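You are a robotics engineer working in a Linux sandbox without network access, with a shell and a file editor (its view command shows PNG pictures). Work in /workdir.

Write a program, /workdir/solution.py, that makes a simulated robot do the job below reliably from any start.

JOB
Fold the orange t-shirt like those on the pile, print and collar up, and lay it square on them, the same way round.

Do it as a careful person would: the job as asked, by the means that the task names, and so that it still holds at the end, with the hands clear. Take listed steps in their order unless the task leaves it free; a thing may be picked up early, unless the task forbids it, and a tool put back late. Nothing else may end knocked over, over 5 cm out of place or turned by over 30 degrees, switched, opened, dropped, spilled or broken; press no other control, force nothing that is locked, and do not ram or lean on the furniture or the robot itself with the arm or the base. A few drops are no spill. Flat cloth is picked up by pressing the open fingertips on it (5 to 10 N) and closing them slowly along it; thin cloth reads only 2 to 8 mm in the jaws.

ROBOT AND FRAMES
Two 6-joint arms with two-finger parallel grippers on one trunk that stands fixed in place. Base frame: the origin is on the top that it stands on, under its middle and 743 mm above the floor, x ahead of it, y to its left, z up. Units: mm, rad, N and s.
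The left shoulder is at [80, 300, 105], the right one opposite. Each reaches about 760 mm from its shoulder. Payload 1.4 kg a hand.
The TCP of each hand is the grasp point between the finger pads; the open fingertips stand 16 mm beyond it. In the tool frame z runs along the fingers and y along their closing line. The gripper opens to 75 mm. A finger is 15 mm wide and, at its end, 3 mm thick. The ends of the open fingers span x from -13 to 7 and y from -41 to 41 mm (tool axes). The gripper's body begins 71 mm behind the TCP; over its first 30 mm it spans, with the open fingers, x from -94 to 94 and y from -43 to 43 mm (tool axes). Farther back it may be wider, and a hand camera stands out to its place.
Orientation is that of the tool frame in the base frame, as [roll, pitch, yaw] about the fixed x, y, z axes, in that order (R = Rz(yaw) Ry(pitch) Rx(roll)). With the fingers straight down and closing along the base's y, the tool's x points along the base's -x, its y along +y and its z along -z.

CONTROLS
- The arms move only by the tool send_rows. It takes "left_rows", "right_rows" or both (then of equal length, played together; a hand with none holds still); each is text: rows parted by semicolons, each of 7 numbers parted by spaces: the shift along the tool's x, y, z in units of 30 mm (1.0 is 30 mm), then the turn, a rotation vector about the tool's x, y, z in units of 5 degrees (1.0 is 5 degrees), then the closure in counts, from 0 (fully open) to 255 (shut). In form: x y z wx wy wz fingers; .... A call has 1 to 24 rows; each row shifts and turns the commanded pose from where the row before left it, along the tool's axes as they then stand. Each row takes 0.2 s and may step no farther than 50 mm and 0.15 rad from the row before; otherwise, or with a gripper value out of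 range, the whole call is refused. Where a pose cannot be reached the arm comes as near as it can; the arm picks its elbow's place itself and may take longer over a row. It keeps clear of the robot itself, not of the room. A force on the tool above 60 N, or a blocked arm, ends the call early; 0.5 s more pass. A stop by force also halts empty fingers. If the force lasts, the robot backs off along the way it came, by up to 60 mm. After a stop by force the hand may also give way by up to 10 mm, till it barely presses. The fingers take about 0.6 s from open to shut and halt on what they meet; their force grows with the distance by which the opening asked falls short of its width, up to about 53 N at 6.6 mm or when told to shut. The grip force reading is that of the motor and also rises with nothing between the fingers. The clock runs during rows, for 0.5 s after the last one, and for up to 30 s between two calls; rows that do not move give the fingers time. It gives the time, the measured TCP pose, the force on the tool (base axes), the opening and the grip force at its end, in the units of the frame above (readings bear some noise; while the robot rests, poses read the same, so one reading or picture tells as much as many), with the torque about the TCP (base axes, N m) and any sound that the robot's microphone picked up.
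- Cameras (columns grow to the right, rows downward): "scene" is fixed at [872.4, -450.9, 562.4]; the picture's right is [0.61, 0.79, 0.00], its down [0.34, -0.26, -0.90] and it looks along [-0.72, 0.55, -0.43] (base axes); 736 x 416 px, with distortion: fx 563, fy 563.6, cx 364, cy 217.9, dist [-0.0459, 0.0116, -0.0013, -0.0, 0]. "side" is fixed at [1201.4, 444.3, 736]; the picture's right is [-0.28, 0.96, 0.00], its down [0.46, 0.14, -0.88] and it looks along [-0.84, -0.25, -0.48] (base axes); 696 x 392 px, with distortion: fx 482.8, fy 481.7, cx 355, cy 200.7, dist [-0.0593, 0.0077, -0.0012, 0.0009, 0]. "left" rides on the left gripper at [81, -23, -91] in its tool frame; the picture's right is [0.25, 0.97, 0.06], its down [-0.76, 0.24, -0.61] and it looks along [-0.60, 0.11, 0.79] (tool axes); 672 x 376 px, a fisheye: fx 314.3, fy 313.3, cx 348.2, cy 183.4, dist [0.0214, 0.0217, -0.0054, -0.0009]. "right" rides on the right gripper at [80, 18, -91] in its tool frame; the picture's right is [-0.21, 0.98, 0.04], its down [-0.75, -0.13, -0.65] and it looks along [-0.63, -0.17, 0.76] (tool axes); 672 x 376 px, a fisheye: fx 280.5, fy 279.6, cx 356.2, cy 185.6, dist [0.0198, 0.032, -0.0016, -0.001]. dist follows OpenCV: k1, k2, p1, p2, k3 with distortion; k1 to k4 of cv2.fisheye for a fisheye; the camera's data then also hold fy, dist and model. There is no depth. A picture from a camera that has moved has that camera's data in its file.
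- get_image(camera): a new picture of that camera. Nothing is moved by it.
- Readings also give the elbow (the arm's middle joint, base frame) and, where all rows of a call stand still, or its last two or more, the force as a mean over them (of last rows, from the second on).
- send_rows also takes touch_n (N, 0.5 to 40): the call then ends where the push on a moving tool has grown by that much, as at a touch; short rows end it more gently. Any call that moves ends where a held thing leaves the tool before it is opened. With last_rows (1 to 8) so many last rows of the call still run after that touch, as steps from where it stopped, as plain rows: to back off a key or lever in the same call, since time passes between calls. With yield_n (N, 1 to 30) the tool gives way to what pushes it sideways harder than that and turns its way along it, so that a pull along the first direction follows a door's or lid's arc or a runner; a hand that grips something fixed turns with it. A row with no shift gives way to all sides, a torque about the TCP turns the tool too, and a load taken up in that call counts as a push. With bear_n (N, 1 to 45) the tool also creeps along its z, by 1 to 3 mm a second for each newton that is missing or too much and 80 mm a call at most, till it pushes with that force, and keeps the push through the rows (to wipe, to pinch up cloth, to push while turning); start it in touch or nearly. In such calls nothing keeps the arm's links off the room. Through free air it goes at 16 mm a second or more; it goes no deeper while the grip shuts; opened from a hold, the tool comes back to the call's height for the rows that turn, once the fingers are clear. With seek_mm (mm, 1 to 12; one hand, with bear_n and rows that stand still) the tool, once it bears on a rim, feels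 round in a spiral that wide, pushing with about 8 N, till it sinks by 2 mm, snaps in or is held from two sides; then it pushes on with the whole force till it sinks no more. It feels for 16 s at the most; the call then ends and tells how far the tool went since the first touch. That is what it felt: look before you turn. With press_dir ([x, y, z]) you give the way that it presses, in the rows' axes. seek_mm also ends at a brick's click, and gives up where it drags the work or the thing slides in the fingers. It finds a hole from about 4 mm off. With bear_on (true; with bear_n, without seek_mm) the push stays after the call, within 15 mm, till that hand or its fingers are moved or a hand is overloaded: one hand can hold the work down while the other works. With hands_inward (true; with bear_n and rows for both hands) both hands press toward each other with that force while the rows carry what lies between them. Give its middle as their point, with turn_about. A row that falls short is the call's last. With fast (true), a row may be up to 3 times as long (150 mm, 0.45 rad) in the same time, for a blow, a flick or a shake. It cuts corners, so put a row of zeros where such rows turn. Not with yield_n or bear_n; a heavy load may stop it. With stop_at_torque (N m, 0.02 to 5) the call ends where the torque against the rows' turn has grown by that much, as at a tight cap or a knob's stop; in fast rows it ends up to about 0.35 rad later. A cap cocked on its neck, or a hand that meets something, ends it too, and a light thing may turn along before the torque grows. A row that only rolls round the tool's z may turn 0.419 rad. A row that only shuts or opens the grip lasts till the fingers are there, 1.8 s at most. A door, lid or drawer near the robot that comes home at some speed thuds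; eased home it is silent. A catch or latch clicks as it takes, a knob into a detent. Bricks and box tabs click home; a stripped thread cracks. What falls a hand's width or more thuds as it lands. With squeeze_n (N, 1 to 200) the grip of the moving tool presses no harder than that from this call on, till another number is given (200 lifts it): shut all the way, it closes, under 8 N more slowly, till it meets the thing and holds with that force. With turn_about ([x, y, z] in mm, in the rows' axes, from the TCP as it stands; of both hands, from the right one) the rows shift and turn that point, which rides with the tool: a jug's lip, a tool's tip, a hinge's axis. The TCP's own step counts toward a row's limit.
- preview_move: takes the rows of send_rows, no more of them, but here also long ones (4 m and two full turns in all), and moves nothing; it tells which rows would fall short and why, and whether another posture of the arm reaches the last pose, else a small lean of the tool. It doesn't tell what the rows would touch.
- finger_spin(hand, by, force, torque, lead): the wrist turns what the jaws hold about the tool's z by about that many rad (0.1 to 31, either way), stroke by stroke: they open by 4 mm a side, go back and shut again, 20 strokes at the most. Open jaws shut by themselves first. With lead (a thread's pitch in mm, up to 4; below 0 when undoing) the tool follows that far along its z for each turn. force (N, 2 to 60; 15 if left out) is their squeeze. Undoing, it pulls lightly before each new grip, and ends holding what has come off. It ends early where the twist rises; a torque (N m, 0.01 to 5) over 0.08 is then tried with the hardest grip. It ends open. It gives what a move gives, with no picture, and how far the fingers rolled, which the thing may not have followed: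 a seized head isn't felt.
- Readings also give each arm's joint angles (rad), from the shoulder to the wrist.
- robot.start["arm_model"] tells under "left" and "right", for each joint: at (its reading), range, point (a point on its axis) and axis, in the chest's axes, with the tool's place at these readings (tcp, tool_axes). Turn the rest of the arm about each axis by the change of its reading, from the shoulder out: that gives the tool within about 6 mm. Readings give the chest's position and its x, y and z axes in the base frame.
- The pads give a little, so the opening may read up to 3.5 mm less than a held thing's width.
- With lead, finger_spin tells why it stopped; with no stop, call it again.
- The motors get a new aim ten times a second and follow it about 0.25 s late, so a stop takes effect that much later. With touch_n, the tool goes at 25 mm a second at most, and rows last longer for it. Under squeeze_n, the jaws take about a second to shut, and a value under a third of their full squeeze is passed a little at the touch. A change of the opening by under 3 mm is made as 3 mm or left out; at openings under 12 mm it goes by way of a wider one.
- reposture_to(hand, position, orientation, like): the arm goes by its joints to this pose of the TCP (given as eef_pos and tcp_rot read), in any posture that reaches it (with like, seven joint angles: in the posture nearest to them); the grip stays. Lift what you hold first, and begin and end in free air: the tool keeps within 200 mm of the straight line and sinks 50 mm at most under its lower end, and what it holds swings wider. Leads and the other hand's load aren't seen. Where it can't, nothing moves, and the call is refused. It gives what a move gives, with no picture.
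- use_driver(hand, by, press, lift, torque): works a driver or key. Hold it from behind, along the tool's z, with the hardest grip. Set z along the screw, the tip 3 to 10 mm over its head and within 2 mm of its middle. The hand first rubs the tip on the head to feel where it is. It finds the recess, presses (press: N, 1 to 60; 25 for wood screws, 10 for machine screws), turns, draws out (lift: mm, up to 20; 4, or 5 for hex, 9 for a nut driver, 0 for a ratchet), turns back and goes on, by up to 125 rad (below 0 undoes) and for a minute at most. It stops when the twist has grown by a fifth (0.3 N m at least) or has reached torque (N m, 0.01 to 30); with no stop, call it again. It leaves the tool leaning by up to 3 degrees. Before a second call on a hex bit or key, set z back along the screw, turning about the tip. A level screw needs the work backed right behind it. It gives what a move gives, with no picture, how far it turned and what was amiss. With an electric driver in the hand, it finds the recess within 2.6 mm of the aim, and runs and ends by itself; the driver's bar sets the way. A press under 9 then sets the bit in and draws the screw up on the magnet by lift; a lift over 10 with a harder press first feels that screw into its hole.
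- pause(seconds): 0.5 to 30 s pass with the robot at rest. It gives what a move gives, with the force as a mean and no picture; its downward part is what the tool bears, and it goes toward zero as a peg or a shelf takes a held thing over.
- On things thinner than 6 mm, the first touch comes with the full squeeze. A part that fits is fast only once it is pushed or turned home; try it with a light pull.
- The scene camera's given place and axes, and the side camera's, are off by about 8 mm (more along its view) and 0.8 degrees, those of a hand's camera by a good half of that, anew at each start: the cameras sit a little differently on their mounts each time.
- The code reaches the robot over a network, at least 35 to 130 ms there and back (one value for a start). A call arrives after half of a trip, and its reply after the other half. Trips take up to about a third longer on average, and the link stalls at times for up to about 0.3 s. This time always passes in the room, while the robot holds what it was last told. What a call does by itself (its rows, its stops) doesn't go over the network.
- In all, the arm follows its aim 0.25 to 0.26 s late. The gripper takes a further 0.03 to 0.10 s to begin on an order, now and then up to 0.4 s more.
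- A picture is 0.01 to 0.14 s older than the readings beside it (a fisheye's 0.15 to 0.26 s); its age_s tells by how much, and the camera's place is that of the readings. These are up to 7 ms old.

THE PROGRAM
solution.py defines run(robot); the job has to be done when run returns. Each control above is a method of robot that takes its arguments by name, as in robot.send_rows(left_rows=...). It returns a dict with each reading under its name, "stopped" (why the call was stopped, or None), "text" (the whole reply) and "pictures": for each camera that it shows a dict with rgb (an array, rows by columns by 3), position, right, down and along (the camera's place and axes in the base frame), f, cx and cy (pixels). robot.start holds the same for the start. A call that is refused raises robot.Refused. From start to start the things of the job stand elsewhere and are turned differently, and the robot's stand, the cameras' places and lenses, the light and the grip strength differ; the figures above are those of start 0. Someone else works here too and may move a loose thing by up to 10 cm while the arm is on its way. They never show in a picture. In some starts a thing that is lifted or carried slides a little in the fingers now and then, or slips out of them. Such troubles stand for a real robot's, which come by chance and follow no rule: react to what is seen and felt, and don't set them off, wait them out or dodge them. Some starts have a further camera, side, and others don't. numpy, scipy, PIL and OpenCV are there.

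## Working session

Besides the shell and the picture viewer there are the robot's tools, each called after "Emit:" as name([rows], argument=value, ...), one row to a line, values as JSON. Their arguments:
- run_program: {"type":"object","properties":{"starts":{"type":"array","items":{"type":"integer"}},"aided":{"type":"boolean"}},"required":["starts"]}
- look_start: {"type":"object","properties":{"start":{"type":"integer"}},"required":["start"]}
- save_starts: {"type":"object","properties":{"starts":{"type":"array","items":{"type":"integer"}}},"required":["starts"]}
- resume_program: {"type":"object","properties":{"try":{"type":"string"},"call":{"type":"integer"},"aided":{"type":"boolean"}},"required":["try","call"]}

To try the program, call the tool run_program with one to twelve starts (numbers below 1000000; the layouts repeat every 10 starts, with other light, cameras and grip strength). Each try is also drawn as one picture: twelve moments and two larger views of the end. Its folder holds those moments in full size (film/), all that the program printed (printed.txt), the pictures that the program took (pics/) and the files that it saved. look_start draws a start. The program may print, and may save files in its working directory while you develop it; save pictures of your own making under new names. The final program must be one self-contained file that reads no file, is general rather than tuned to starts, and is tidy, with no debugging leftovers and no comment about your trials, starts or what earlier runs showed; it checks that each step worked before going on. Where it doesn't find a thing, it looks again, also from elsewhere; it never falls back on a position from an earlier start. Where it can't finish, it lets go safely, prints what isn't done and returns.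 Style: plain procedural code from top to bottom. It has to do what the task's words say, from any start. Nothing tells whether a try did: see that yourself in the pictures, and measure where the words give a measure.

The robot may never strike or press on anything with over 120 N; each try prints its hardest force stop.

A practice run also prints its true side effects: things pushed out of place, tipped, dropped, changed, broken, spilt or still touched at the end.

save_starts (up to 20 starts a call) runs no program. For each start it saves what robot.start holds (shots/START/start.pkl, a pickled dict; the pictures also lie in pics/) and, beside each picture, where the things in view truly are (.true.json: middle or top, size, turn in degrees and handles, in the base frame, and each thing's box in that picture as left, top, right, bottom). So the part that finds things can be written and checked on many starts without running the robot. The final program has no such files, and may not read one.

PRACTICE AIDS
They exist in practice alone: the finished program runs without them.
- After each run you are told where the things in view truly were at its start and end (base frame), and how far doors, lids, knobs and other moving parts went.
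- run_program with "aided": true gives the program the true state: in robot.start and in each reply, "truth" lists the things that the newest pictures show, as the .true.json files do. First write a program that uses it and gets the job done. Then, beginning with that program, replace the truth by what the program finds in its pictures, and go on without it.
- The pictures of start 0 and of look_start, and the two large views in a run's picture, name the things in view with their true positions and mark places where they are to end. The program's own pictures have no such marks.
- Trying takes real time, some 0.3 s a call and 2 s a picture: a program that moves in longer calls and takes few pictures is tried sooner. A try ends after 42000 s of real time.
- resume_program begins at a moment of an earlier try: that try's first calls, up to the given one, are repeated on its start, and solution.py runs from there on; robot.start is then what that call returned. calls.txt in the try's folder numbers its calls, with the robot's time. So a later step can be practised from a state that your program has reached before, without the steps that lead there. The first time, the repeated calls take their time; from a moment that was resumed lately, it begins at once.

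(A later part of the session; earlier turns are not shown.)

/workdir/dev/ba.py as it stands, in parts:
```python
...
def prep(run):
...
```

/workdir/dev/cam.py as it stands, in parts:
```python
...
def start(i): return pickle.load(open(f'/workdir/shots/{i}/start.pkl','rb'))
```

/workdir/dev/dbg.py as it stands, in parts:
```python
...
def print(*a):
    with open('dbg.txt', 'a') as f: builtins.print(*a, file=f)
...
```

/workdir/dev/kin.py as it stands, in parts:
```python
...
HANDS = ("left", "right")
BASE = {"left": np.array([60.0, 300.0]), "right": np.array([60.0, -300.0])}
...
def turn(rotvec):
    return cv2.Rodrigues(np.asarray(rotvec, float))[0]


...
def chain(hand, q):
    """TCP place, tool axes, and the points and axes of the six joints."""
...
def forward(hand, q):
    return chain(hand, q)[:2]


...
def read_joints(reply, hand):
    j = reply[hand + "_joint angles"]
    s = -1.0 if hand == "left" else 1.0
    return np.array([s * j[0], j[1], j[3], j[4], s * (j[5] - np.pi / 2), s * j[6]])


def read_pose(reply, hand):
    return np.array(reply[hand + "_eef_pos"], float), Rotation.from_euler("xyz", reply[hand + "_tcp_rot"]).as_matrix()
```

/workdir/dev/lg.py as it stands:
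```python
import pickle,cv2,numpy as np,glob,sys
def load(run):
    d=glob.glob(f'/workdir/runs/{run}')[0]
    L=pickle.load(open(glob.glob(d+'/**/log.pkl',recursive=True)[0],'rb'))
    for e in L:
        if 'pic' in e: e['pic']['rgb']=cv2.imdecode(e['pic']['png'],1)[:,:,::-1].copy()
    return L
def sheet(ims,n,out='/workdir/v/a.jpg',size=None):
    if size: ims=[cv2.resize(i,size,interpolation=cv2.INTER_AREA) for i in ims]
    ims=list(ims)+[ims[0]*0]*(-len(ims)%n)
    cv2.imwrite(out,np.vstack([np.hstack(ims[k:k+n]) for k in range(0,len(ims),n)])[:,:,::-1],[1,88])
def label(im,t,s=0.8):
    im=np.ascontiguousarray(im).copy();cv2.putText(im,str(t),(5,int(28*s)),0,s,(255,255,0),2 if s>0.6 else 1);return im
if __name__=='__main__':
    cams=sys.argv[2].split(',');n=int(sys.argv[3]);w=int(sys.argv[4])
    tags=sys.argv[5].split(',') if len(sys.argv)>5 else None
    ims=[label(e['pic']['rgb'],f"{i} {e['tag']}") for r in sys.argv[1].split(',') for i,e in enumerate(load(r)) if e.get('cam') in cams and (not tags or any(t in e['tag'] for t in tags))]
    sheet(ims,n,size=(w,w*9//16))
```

View /workdir/v/a.jpg

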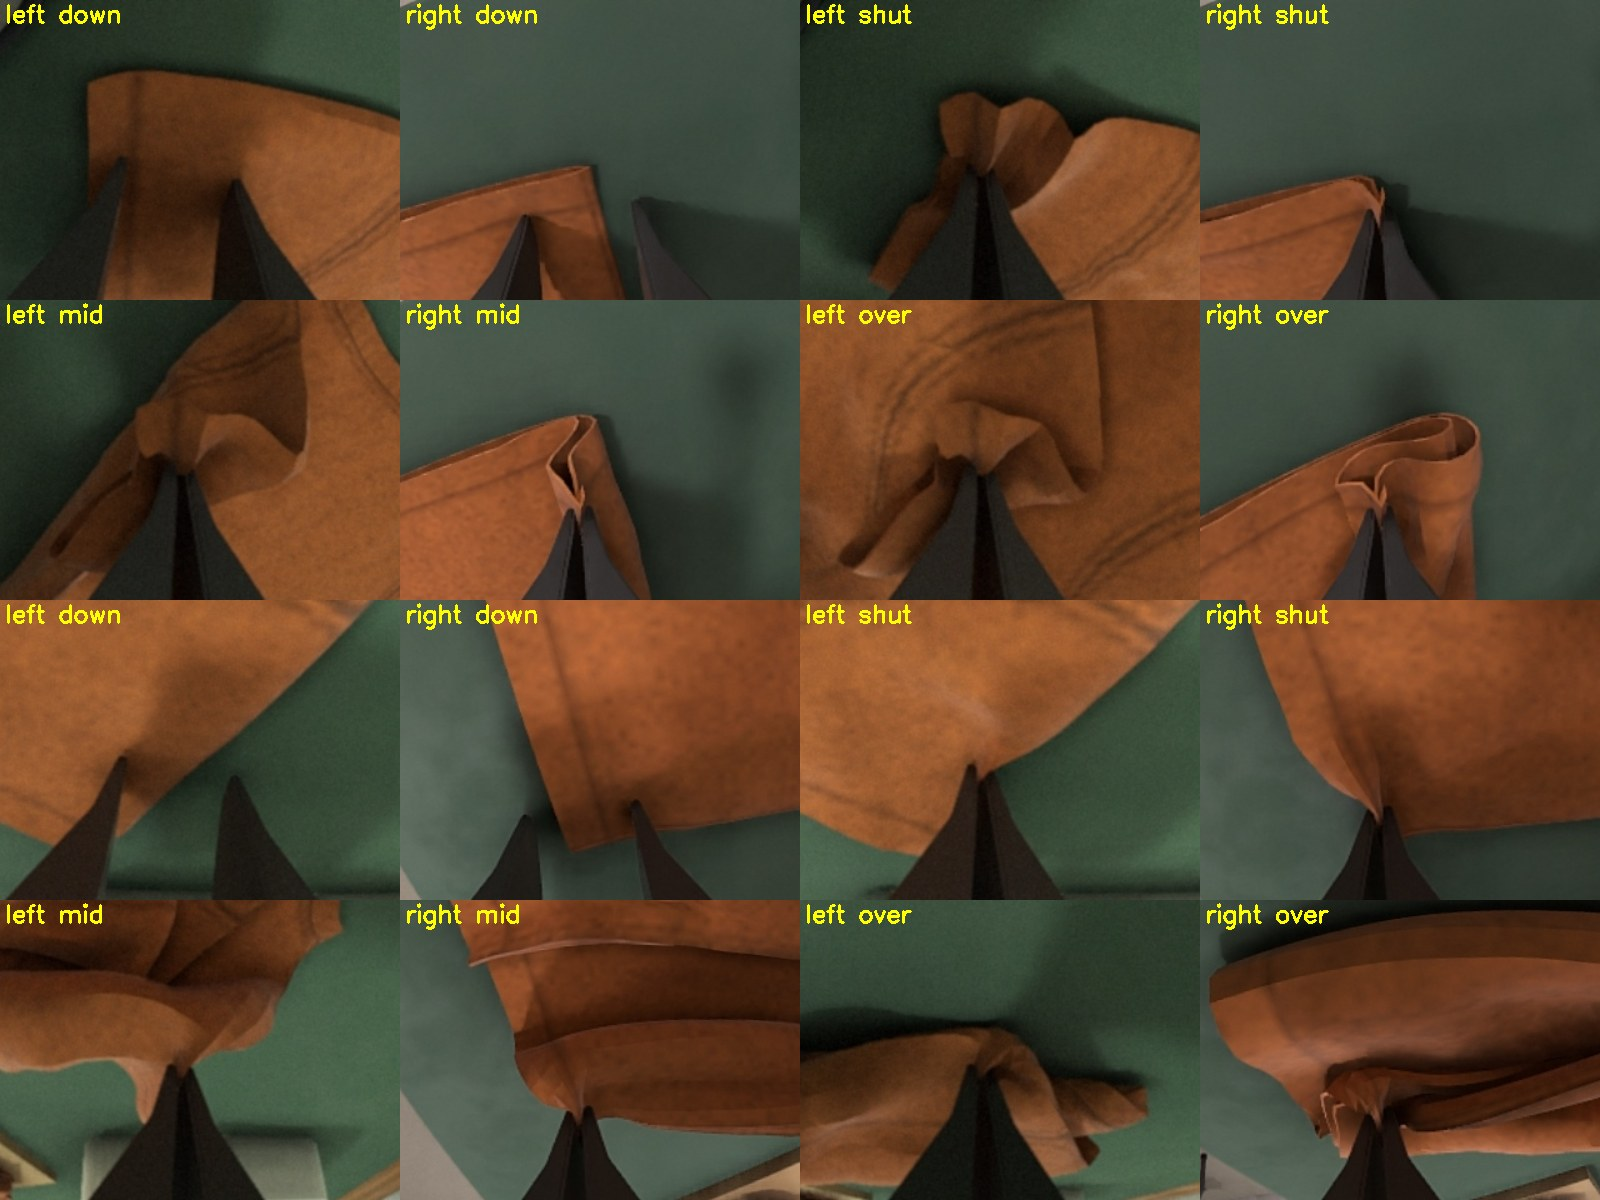

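Emit:
run_program(starts=[8], aided=true)

```text
start 8: the program ran to its end; ended at 38 s after 21 calls; force stops 0; side effects: none; picture: runs/006_start8/film.png
truly, at the start (base frame, mm): orange club t-shirt middle [321.0, 184.0, -6.0], its own corners (two of the hem, then the upper outer ends) [[575.0, 197.0, -6.0], [409.0, -55.0, -6.0], [109.0, 47.0, -5.0], [363.0, 432.0, -5.0]], the middle of its top edge [170.0, 283.0, -6.0], 100% lying open; folded club t-shirt middle [587.0, 413.0, 33.0]; folded club t-shirt middle [583.0, 410.0, 14.0]; shirt board middle [583.0, 411.0, -2.0], turned 81.0 degrees; shirt basket middle [332.0, 605.0, 25.0], turned 64.0 degrees
truly, at the end (base frame, mm): orange club t-shirt middle [321.0, 184.0, -6.0], its own corners (two of the hem, then the upper outer ends) [[575.0, 197.0, -6.0], [409.0, -55.0, -6.0], [109.0, 47.0, -5.0], [363.0, 432.0, -5.0]], the middle of its top edge [170.0, 283.0, -6.0], 100% lying open; folded club t-shirt middle [587.0, 413.0, 33.0]; folded club t-shirt middle [583.0, 410.0, 14.0]; shirt board middle [583.0, 411.0, -2.0], turned 81.0 degrees; shirt basket middle [332.0, 605.0, 25.0], turned 64.0 degrees
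```

```bash
cd /workdir/runs; d=$(ls -d *_start8 | tail -1); ls $d; grep -v "shirt" $(find $d -name dbg.txt)
```

```text
calls.txt
dbg.txt
film
film.png
pics
printed.txt
solution.py
== [0.3, 0.9, 0.75, 1.2, 0, 0] clock 1.8 real 1
    right [ 540.1 -152.3   69.7] off [-0.1 -0.8  3. ] [-0.2 -0.1 -0. ] F [3.0, 0.3, 0.5] w 75.1 0.1
[ 0.297  0.897  0.745  1.206 -0.004 -0.002]
== [0.3, 0.95, 0.6, 1.2, 0, 0] clock 2.8 real 2
    right [ 565.8 -143.7   82.6] off [ 0.  -0.2 -2.1] [ 0.2 -0.1 -0.1] F [-4.3, -1.8, -1.4] w 75.1 0.0
[0.302 0.942 0.625 1.183 0.003 0.   ]
== [0.3, 1.0, 0.5, 1.2, 0, 0] clock 3.7 real 2
    right [ 581.9 -139.    90.2] off [ 1.1 -0.1  1.5] [ 0.1 -0.2  0.1] F [-1.7, 0.2, -0.1] w 75.1 0.2
[0.3   1.007 0.48  1.208 0.002 0.002]
== [0.3, 1.05, 0.4, 1.1, 0, 0] clock 4.7 real 3
    right [ 615.1 -128.6   98.8] off [-1.3 -0.7 -2.6] [0.  0.5 0.2] F [1.0, 1.6, 1.5] w 75.1 0.1
[0.3   1.045 0.415 1.098 0.    0.002]
== [0.3, 1.1, 0.3, 1.1, 0, 0] clock 5.7 real 3
    right [ 628.6 -123.7  110.1] off [0.2 0.5 3.5] [ 0.1 -0.4 -0. ] F [-1.3, 0.0, -0.9] w 75.1 0.0
[0.302 1.094 0.302 1.098 0.003 0.002]
== [0.3, 0.9, 0.75, 1.2, 0, 0] clock 7.0 real 4
    right [ 540.6 -150.2   60.1] off [ 0.4  1.3 -6.6] [-0.   0.3 -0.2] F [4.4, 1.8, 1.1] w 75.1 0.1
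[ 0.302  0.909  0.757  1.189  0.    -0.002]
== [0.3, 0.9, 0.75, 1.45, 0, 0] clock 8.0 real 5
    right [ 481.7 -168.6   71.7] off [-0.3  0.9  4.1] [-0.  -0.2 -0. ] F [3.3, 1.1, 0.3] w 75.1 0.1
[0.302 0.897 0.738 1.461 0.    0.002]
== [0.3, 0.9, 0.75, 1.5, 0, 0] clock 9.0 real 5
    right [ 469.8 -173.5   70.2] off [-0.7 -0.5  0.6] [-0.1  0.1  0.1] F [-2.9, -0.9, -0.9] w 75.1 0.0
[ 0.298  0.899  0.749  1.504 -0.002  0.   ]
== [0.3, 0.9, 0.75, 1.53, 0, 0] clock 9.9 real 6
    right [ 464.3 -175.3   68.3] off [ 0.6 -0.2 -2.8] [-0.1 -0.1  0.2] F [-1.7, -1.2, -0.6] w 75.1 0.1
[ 0.298  0.895  0.768  1.513 -0.002  0.002]
== [0.3, 0.9, 0.75, 1.3, 0, 2.05] clock 14.1 real 8
    right [ 565.2 -102.7   78.2] off [-0.5  0.   0.7] [ 0.1 -0.1 -1.2] F [2.7, 0.6, 1.2] w 75.1 0.0
[0.3   0.909 0.728 1.318 0.    2.03 ]
== [0.65, 1.0, 0.6, 1.4, 0.13, 0.46] clock 18.1 real 10
    right [449.2  -7.   58.9] off [2.8 2.  3. ] [-0.3 -0.1  1.5] F [0.7, 1.3, 0.1] w 75.1 0.0
[0.646 1.031 0.527 1.438 0.125 0.482]
== [0.75, 1.0, 0.6, 1.5, 0.13, 0.46] clock 19.1 real 11
    right [396.9  13.1  53.7] off [-0.7  1.6 -3.9] [ 0.1  0.3 -0.3] F [2.7, 3.1, -0.3] w 75.1 0.1
[0.754 1.012 0.592 1.501 0.129 0.459]
== [0.85, 0.95, 0.7, 1.5, 0.13, 0.5] clock 20.0 real 11
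    right [352.4  30.9  55.4] off [-0.5 -1.5 -2.3] [ 0.3  0.2 -0.4] F [0.9, 1.2, 0.5] w 75.1 0.0
[0.85  0.946 0.717 1.492 0.132 0.494]
== [1.433, 0.62, 0.68, 1.5, 0.67, -1.906] clock 26.7 real 15
    right [258.  143.4 280.3] off [-0.6 -0.3  0.5] [-0.1  0.1  0.3] F [-0.1, 3.0, 1.9] w 75.1 0.0
[ 1.436  0.623  0.674  1.506  0.673 -1.897]
NOTE ['right hand out of reach, approached as far as the arm can: row 3 (row 3: the arm would meet the other arm; short by 28.0 mm and 0.07 rad)']
== [1.319, 1.058, 0.463, 1.5, 0.68, -1.504] clock 28.0 real 16
    right [287.  157.3 218.2] off [-34.3  -2.   86.4] [  7.8  -0.4 -11. ] F [0.0, 2.6, 1.4] w 75.1 0.0
[ 1.384  0.81   0.593  1.496  0.677 -1.723]
== [0.5, 0, 2.0, 1.2, 0, 0] clock 33.1 real 19
    right [ 244.7 -198.6   82.6] off [ 0.6  0.8 -1.7] [0.5 0.3 0.1] F [0.7, 0.5, 1.4] w 75.1 0.0
[0.508 0.009 2.    1.196 0.009 0.009]
NOTE ["right hand out of reach, approached as far as the arm can: row 3 (row 3: the arm would meet the robot's body; short by 23.0 mm and 0.017 rad)"]
== [0.5, -0.5, 2.4, 1.2, 0, 0] clock 34.3 real 20
    right [ 177.4 -236.7   79.8] off [20.3 10.2  7.5] [0.  1.  0.1] F [-0.3, 0.8, 0.0] w 75.1 0.0
[ 0.496 -0.386  2.311  1.192  0.    -0.003]
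NOTE ["right hand out of reach, approached as far as the arm can: row 1 (row 1: the arm would meet the robot's body; short by 46.0 mm and 0.017 rad)"]
== [0.5, -0.8, 2.5, 1.4, 0, 0] clock 35.1 real 20
    right [ 177.5 -236.7   79.8] off [76.  40.6  4.9] [0.  1.  0.1] F [0.1, 0.9, 0.4] w 75.1 0.1
[ 0.496 -0.386  2.311  1.192  0.    -0.003]
NOTE ["right hand out of reach, approached as far as the arm can: row 6 (row 6: the arm would meet the robot's body; short by 4.0 mm and 0.087 rad)"]
== [0.5, -0.8, 2.5, 1.4, 0, 1.5] clock 36.9 real 21
    right [ 140.2 -228.5   81.9] off [23.9 -9.3  5.3] [  0.    0.5 -50.9] F [-0.1, 0.2, 0.5] w 75.1 0.1
[ 0.485 -0.562  2.393  1.272 -0.009  0.597]
NOTE ["right hand out of reach, approached as far as the arm can: row 1 (row 1: the arm would meet the robot's body; short by 7.0 mm and 0.087 rad)"]
== [0.5, -0.9, 2.7, 1.3, 0, 1.5] clock 37.6 real 21
    right [ 140.  -228.2   81.9] off [37.6 -1.4 50.3] [  0.    0.5 -50.8] F [-0.2, 0.0, 0.0] w 75.1 0.0
[ 0.487 -0.562  2.393  1.272 -0.007  0.6  ]
```

```bash
cd /workdir/dev; cat > ba2.py <<'E'
from ba import *
import warnings;warnings.simplefilter('ignore')
L,M,z,T,G=prep(sys.argv[1])
I=np.concatenate([[m[0]]*len(m[2]) for m in M]);J=np.concatenate([[m[1]]*len(m[2]) for m in M])
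A=np.concatenate([m[2] for m in M]);B=np.concatenate([m[3] for m in M]);A/=np.linalg.norm(A,axis=1)[:,None];B/=np.linalg.norm(B,axis=1)[:,None]
def data(P,z=z):
    p=np.array([a[0] for a in P]);R=np.array([a[1] for a in P])
    da=np.einsum('nij,nj->ni',R[I],A);db=np.einsum('nij,nj->ni',R[J],B)
    ta=(z-p[I,2])/da[:,2];tb=(z-p[J,2])/db[:,2]
    e=(p[I]+da*ta[:,None]-p[J]-db*tb[:,None])[:,:2]
    return (e/np.hypot(ta/np.abs(da[:,2])**.5,tb/np.abs(db[:,2])**.5)[:,None]*300).ravel()
def poses(x): return [(e['p']+x[6*i:6*i+3],turn(np.radians(x[6*i+3:6*i+6]))@e['R']) for i,e in enumerate(L)]
f=lambda x:np.r_[data(poses(x)),x/np.concatenate([[8,8,8,4,4,4] if e['cam'] in HANDS else [6,6,6,.5,.5,.5] for e in L])]
x=least_squares(f,np.zeros(6*len(L)),max_nfev=15).x;P=poses(x);print('rms',data(P).std())
for i,e in enumerate(L):
    if e['cam'] in HANDS:
        p,R=read_pose(e['reply'],e['cam']);dR=turn(np.radians(x[6*i+3:6*i+6]))
        if len(sys.argv)>2: print(e['cam'],x[6*i:6*i+3],'tcp',P[i][0]+dR@(p-e['p'])-p,'rot',x[6*i+3:6*i+6])
        e['q']=read_joints(e['reply'],e['cam']);p,R=forward(e['cam'],e['q']);e['mp']=R.T@(e['p']-p);e['mR']=R.T@e['R']
        p,R,pts,ax=chain(e['cam'],e['q'])
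        ms=[((pts[1]+pts[2])/2,1.2,1),((pts[2]+pts[3])/2,.9,2),(pts[3]/2+pts[4]/2,.5,3),(pts[4],.4,4),(pts[4]+70*R[:,2]+10*R[:,0],.6,5)]
        e['tau']=np.array([sum(ax[j]@np.cross(c-pts[j],[0,0,-m*9.81e-3]) for c,m,k in ms if k>=j) for j in range(6)])
        e['dir']=np.sign(e['q']-L[i-1]['q']) if i and L[i-1]['cam']==e['cam'] else np.zeros(6)
    else: print(e['cam'],x[6*i:6*i+6])
def model(y,free):
    P=[]
    for i,e in enumerate(L):
        w=free[6*i:6*i+6]
        if e['cam'] in HANDS:
            a=y[:30] if e['cam']=='left' else y[30:60]
            p,R=forward(e['cam'],e['q']+np.radians(a[:6]+a[6:12]*e['tau']+a[24:30]*e['dir']+w))
            b=np.array([*BASE[e['cam']],0]);Rb=turn(np.radians(a[21:24]));p=b+a[18:21]+Rb@(p-b);R=Rb@R
            e['tcp']=p
            P.append((p+R@(e['mp']+a[12:15]),R@turn(np.radians(a[15:18]))@e['mR']))
        else: P.append((e['p']+w[:3],turn(np.radians(w[3:]))@e['R']))
    return P
for name,sg in dict(off=[2.5]*6+[1e-3]*6+[3]*3+[.4]*3+[1e-3]*12,flex=[2.5]*6+[.3,.3,.3,1,1,1]+[3]*3+[.4]*3+[1e-3]*12,play=[2.5]*6+[.3,.3,.3,1,1,1]+[3]*3+[.4]*3+[1e-3]*6+[.3]*6,base=[2.5]*6+[.3,.3,.3,1,1,1]+[3]*3+[.4]*3+[10]*3+[1]*3+[.3]*6).items():
    sf=np.concatenate([[.1]*6 if e['cam'] in HANDS else [6,6,6,.5,.5,.5] for e in L])
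    S=np.r_[sg,sg,8,sf]
    f=lambda w:np.r_[data(model(w*S,(w*S)[61:]),z+w[60]*8),w]
    r=least_squares(f,np.zeros(len(S)),max_nfev=10);y=r.x*S
    print(name,'cost',2*r.cost,'prior',(r.x**2).sum(),'dz',y[60],'free',np.array([y[61+6*i:67+6*i] for i,e in enumerate(L) if e['cam'] in HANDS]).std(0))
    for a in (y[:30],y[30:60]): print('  off',a[:6],'flex',a[6:12],'mount',a[12:18],'base',a[18:24],'play',a[24:])
E
time python3 ba2.py 003_start14 v; python3 ba2.py 003_start8
```

```text
rms 0.295127424454688
left [-3.05 12.4   7.17] tcp [-8.75  7.64  1.99] rot [ 0.06  3.82 -3.57]
left [-3.17 -3.48 -9.84] tcp [ -2.39   2.94 -10.36] rot [ 3.28 -0.53 -1.66]
left [-5.28  0.65 -6.17] tcp [-3.77  6.04 -5.67] rot [ 2.4  -0.48 -2.08]
left [-0.98  2.53 -3.74] tcp [-1.21  7.27 -3.28] rot [ 2.2   0.3  -1.92]
left [-2.82  0.26 -3.92] tcp [-5.74  3.32 -5.23] rot [ 1.88  1.06 -1.72]
left [ 3.58 15.57 -1.94] tcp [-1.6 18.5 -6.4] rot [ 3.14  0.9  -3.05]
left [-1.87 12.18 -3.44] tcp [-5.81 12.05 -5.85] rot [ 1.9  -0.57 -3.09]
left [10.38  0.67  3.62] tcp [ 8.96 13.86 -0.56] rot [ 6.72  0.05 -2.13]
left [ 5.17 -8.32 -2.07] tcp [ 6.42  8.44 -4.46] rot [ 7.8  -0.86 -1.89]
left [ 2.23 -6.55 -4.39] tcp [ 4.27  9.76 -4.2 ] rot [ 7.33 -0.89 -1.86]
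left [  0.97 -14.68  -3.33] tcp [ 2.93  1.89 -8.01] rot [ 8.14 -1.39 -1.5 ]
right [2.28 6.55 1.79] tcp [-0.3   1.34  0.84] rot [-0.09  0.71 -3.63]
right [-2.28 -8.   -7.57] tcp [-3.57 -5.86 -6.29] rot [ 1.13  1.8  -1.88]
right [-7.65 -2.2  -3.41] tcp [-6.48  0.74 -2.37] rot [ 1.6  -0.05 -1.68]
right [-1.13 -7.37 -1.09] tcp [ 1.12 -4.85 -0.9 ] rot [ 0.77 -0.45 -3.04]
right [-7.59 -7.05 -3.97] tcp [-3.31 -6.29 -2.32] rot [ 1.27 -0.78 -2.92]
right [-4.66  4.2   1.69] tcp [-2.99 -1.89  0.51] rot [-1.47  0.22 -3.21]
right [-2.11  4.17  5.46] tcp [-2.74 -2.1   0.18] rot [-1.94  2.43 -2.66]
right [6.   5.32 2.09] tcp [ 1.69 -0.72  2.17] rot [-2.07  1.43 -3.17]
right [ 7.52  2.62 -1.1 ] tcp [-0.07 -0.51 -0.21] rot [-1.5   2.96 -2.37]
right [ 7.22  0.69 -0.03] tcp [-1.26  2.14  0.97] rot [ 0.34  3.49 -2.19]
right [ 6.83 -1.43  1.7 ] tcp [-1.45 -2.32  0.42] rot [ 0.    3.57 -2.51]
scene [-4.39  2.4   3.    0.14  0.62  0.11]
side [-1.   -7.31  1.13 -0.1  -0.31  0.36]
off cost 2487.3901225479112 prior 751.9884390943178 dz 7.657208868750276 free [0.23 0.27 0.18 0.17 0.27 0.27]
  off [ 0.21  0.54 -0.16  3.69 -1.48  3.15] flex [ 0.  0. -0.  0. -0.  0.] mount [ 4.07 -1.54 -2.96  0.53 -0.05  0.09] base [ 0.  0.  0.  0. -0.  0.] play [-0. -0. -0. -0. -0. -0.]
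  off [ 0.48  0.03 -0.21  1.47 -0.16  3.5 ] flex [ 0. -0.  0.  0.  0.  0.] mount [ 1.57  0.12 -3.92  0.54 -0.53  0.1 ] base [-0. -0. -0. -0. -0.  0.] play [-0. -0. -0.  0. -0. -0.]
flex cost 2424.351394754505 prior 679.7840807880872 dz 4.429089310513537 free [0.22 0.25 0.18 0.15 0.24 0.27]
  off [ 0.25  0.12  2.26  3.06 -1.47  3.17] flex [-0.    0.06 -0.38  0.35 -0.    1.29] mount [ 4.35 -1.57 -3.05  0.53 -0.03  0.09] base [ 0.  0.  0.  0. -0.  0.] play [-0. -0. -0. -0. -0. -0.]
  off [ 0.39  0.08 -0.62  0.89 -0.21  3.45] flex [ 0.   -0.01  0.18  1.01  1.49  1.4 ] mount [ 2.01  0.3  -3.73  0.57 -0.18  0.09] base [-0. -0. -0. -0. -0.  0.] play [-0. -0. -0. -0. -0. -0.]
play cost 2082.751358589621 prior 440.6337842949679 dz 6.642411398819913 free [0.15 0.2  0.15 0.15 0.2  0.18]
  off [ 0.15 -0.95  2.08  3.38 -1.55  3.34] flex [-0.    0.17 -0.37  0.44  0.46 -1.24] mount [ 4.11 -1.55 -2.89  0.71  0.13  0.11] base [ 0.  0.  0.  0. -0.  0.] play [-0.08 -0.35 -0.36 -0.39  0.04 -0.55]
  off [ 0.61 -0.23 -0.69  1.02 -0.2   3.68] flex [-0.    0.01  0.19  0.84  1.15 -0.02] mount [ 1.3   0.23 -3.68  0.54 -0.22  0.09] base [-0. -0. -0. -0. -0.  0.] play [-0.29 -0.18 -0.19 -0.08 -0.16 -0.16]
base cost 1795.89803731529 prior 266.0717911506663 dz 2.6492281777193005 free [0.08 0.16 0.09 0.11 0.14 0.17]
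  off [-0.49  1.7   0.6   3.87 -0.67  3.23] flex [-0.   -0.   -0.25  0.36  0.62 -1.17] mount [ 4.89 -0.68 -1.4   0.69 -0.02  0.07] base [13.9   5.89 -3.87  0.21 -1.65 -0.08] play [-0.13 -0.01 -0.15 -0.31 -0.01 -0.51]
  off [ 0.07  0.65 -2.15  1.51 -0.56  3.87] flex [-0.   -0.    0.31  0.83  1.37 -0.02] mount [ 2.38  0.09 -3.38  0.47 -0.27  0.11] base [ 4.57 -1.04 -5.61 -0.15 -0.78  0.01] play [-0.27 -0.1  -0.14 -0.13 -0.14 -0.21]
rms 0.37362453749188806
off cost 1051.3881993356144 prior 131.21983578331844 dz 6.954528421379973 free [0.17 0.05 0.04 0.1  0.06 0.16]
  off [ 1.08  0.21 -0.75  1.79 -0.01 -0.07] flex [ 0. -0.  0.  0.  0.  0.] mount [ 3.18  6.54 -3.62 -0.17 -0.22 -0.25] base [ 0.  0. -0.  0. -0.  0.] play [-0. -0. -0. -0. -0. -0.]
  off [ 0.87  0.58 -0.23 -0.25  1.24  2.61] flex [ 0. -0. -0.  0. -0.  0.] mount [-0.7  -0.91 -0.67  0.16 -0.06  0.1 ] base [-0. -0.  0. -0. -0.  0.] play [-0. -0. -0. -0.  0. -0.]
flex cost 1022.0957408850796 prior 110.59379088184272 dz 1.6422542077559026 free [0.16 0.05 0.05 0.07 0.05 0.15]
  off [ 1.01  0.75 -0.78  1.17  0.   -0.08] flex [-0.   -0.03  0.07  0.77  0.71  1.06] mount [ 3.71  6.55 -2.88 -0.12 -0.03 -0.25] base [ 0.  0.  0.  0. -0.  0.] play [-0. -0. -0. -0. -0. -0.]
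  off [ 0.77 -0.21  0.68 -1.16  1.15  2.7 ] flex [ 0.    0.06  0.02  0.64 -0.23  0.09] mount [-0.91  0.46 -0.1   0.25 -0.08  0.05] base [-0. -0. -0.  0. -0.  0.] play [-0. -0. -0. -0.  0. -0.]
play cost 967.5692281153008 prior 60.34354540223003 dz 2.3785570800842413 free [0.1  0.04 0.05 0.07 0.04 0.1 ]
  off [ 0.89  0.86 -0.64  1.22 -0.07 -0.01] flex [-0.   -0.04  0.02  0.62  0.37 -0.21] mount [ 3.74  6.46 -2.8  -0.14 -0.14 -0.24] base [ 0.  0.  0.  0. -0.  0.] play [-0.27 -0.03 -0.03 -0.05 -0.1  -0.1 ]
  off [ 0.75 -0.34  0.47 -0.9   1.07  2.86] flex [ 0.    0.08  0.04  0.6  -0.17 -0.04] mount [-1.05 -0.    0.12  0.34  0.01  0.07] base [-0. -0. -0.  0. -0.  0.] play [-0.03 -0.08 -0.04  0.    0.02 -0.11]
base cost 952.4220852593493 prior 51.40416416289584 dz 1.849009423693429 free [0.08 0.04 0.04 0.07 0.03 0.09]
  off [ 0.17  1.15 -1.06  1.35  0.04 -0.03] flex [-0.   -0.02  0.09  0.6   0.64 -0.18] mount [ 3.84  6.59 -2.13 -0.12 -0.21 -0.25] base [ 0.67  1.76 -0.93  0.13 -0.54  0.03] play [-0.27 -0.04 -0.03 -0.07 -0.15 -0.09]
  off [ 0.27  0.03 -0.05 -0.63  0.49  3.19] flex [-0.    0.06  0.01  0.46 -0.06 -0.02] mount [-1.38 -0.33 -0.13  0.05 -0.08  0.09] base [-0.67 -1.76 -1.96 -0.16 -0.87  0.04] play [-0.1  -0.07 -0.05 -0.03  0.04 -0.09]
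real	0m32.810s
user	0m52.193s
sys	0m0.440s
```

```bash
cd /workdir/dev; cat > t3.py <<'E'
from cam import *
from lg import sheet,label
import os
ims=[];np.set_printoptions(precision=2,suppress=True)
S=[]
for i in range(20):
    s=start(i)
    for c in ('scene','side','left','right'):
        im=cv2.GaussianBlur(s['pictures'][c]['rgb'].astype('f4'),(0,0),1.0)+8
        a=np.log(im[...,0]/im[...,1]);b=np.log(im[...,1]/im[...,2])
        H=np.histogram2d(b.ravel(),a.ravel(),[150,180],[[-.3,1.2],[-.7,1.1]])[0][::-1]
        g=cv2.applyColorMap(np.clip(np.log1p(H)*36,0,255).astype('u1'),cv2.COLORMAP_INFERNO)[:,:,::-1].copy()
        g[:,70]=90;g[120]=90;g[:,115]=60
        ims.append(label(g,f'{i}{c}',.4))
sheet(ims,10)
E
python3 t3.py
```

```text
(no output)
```

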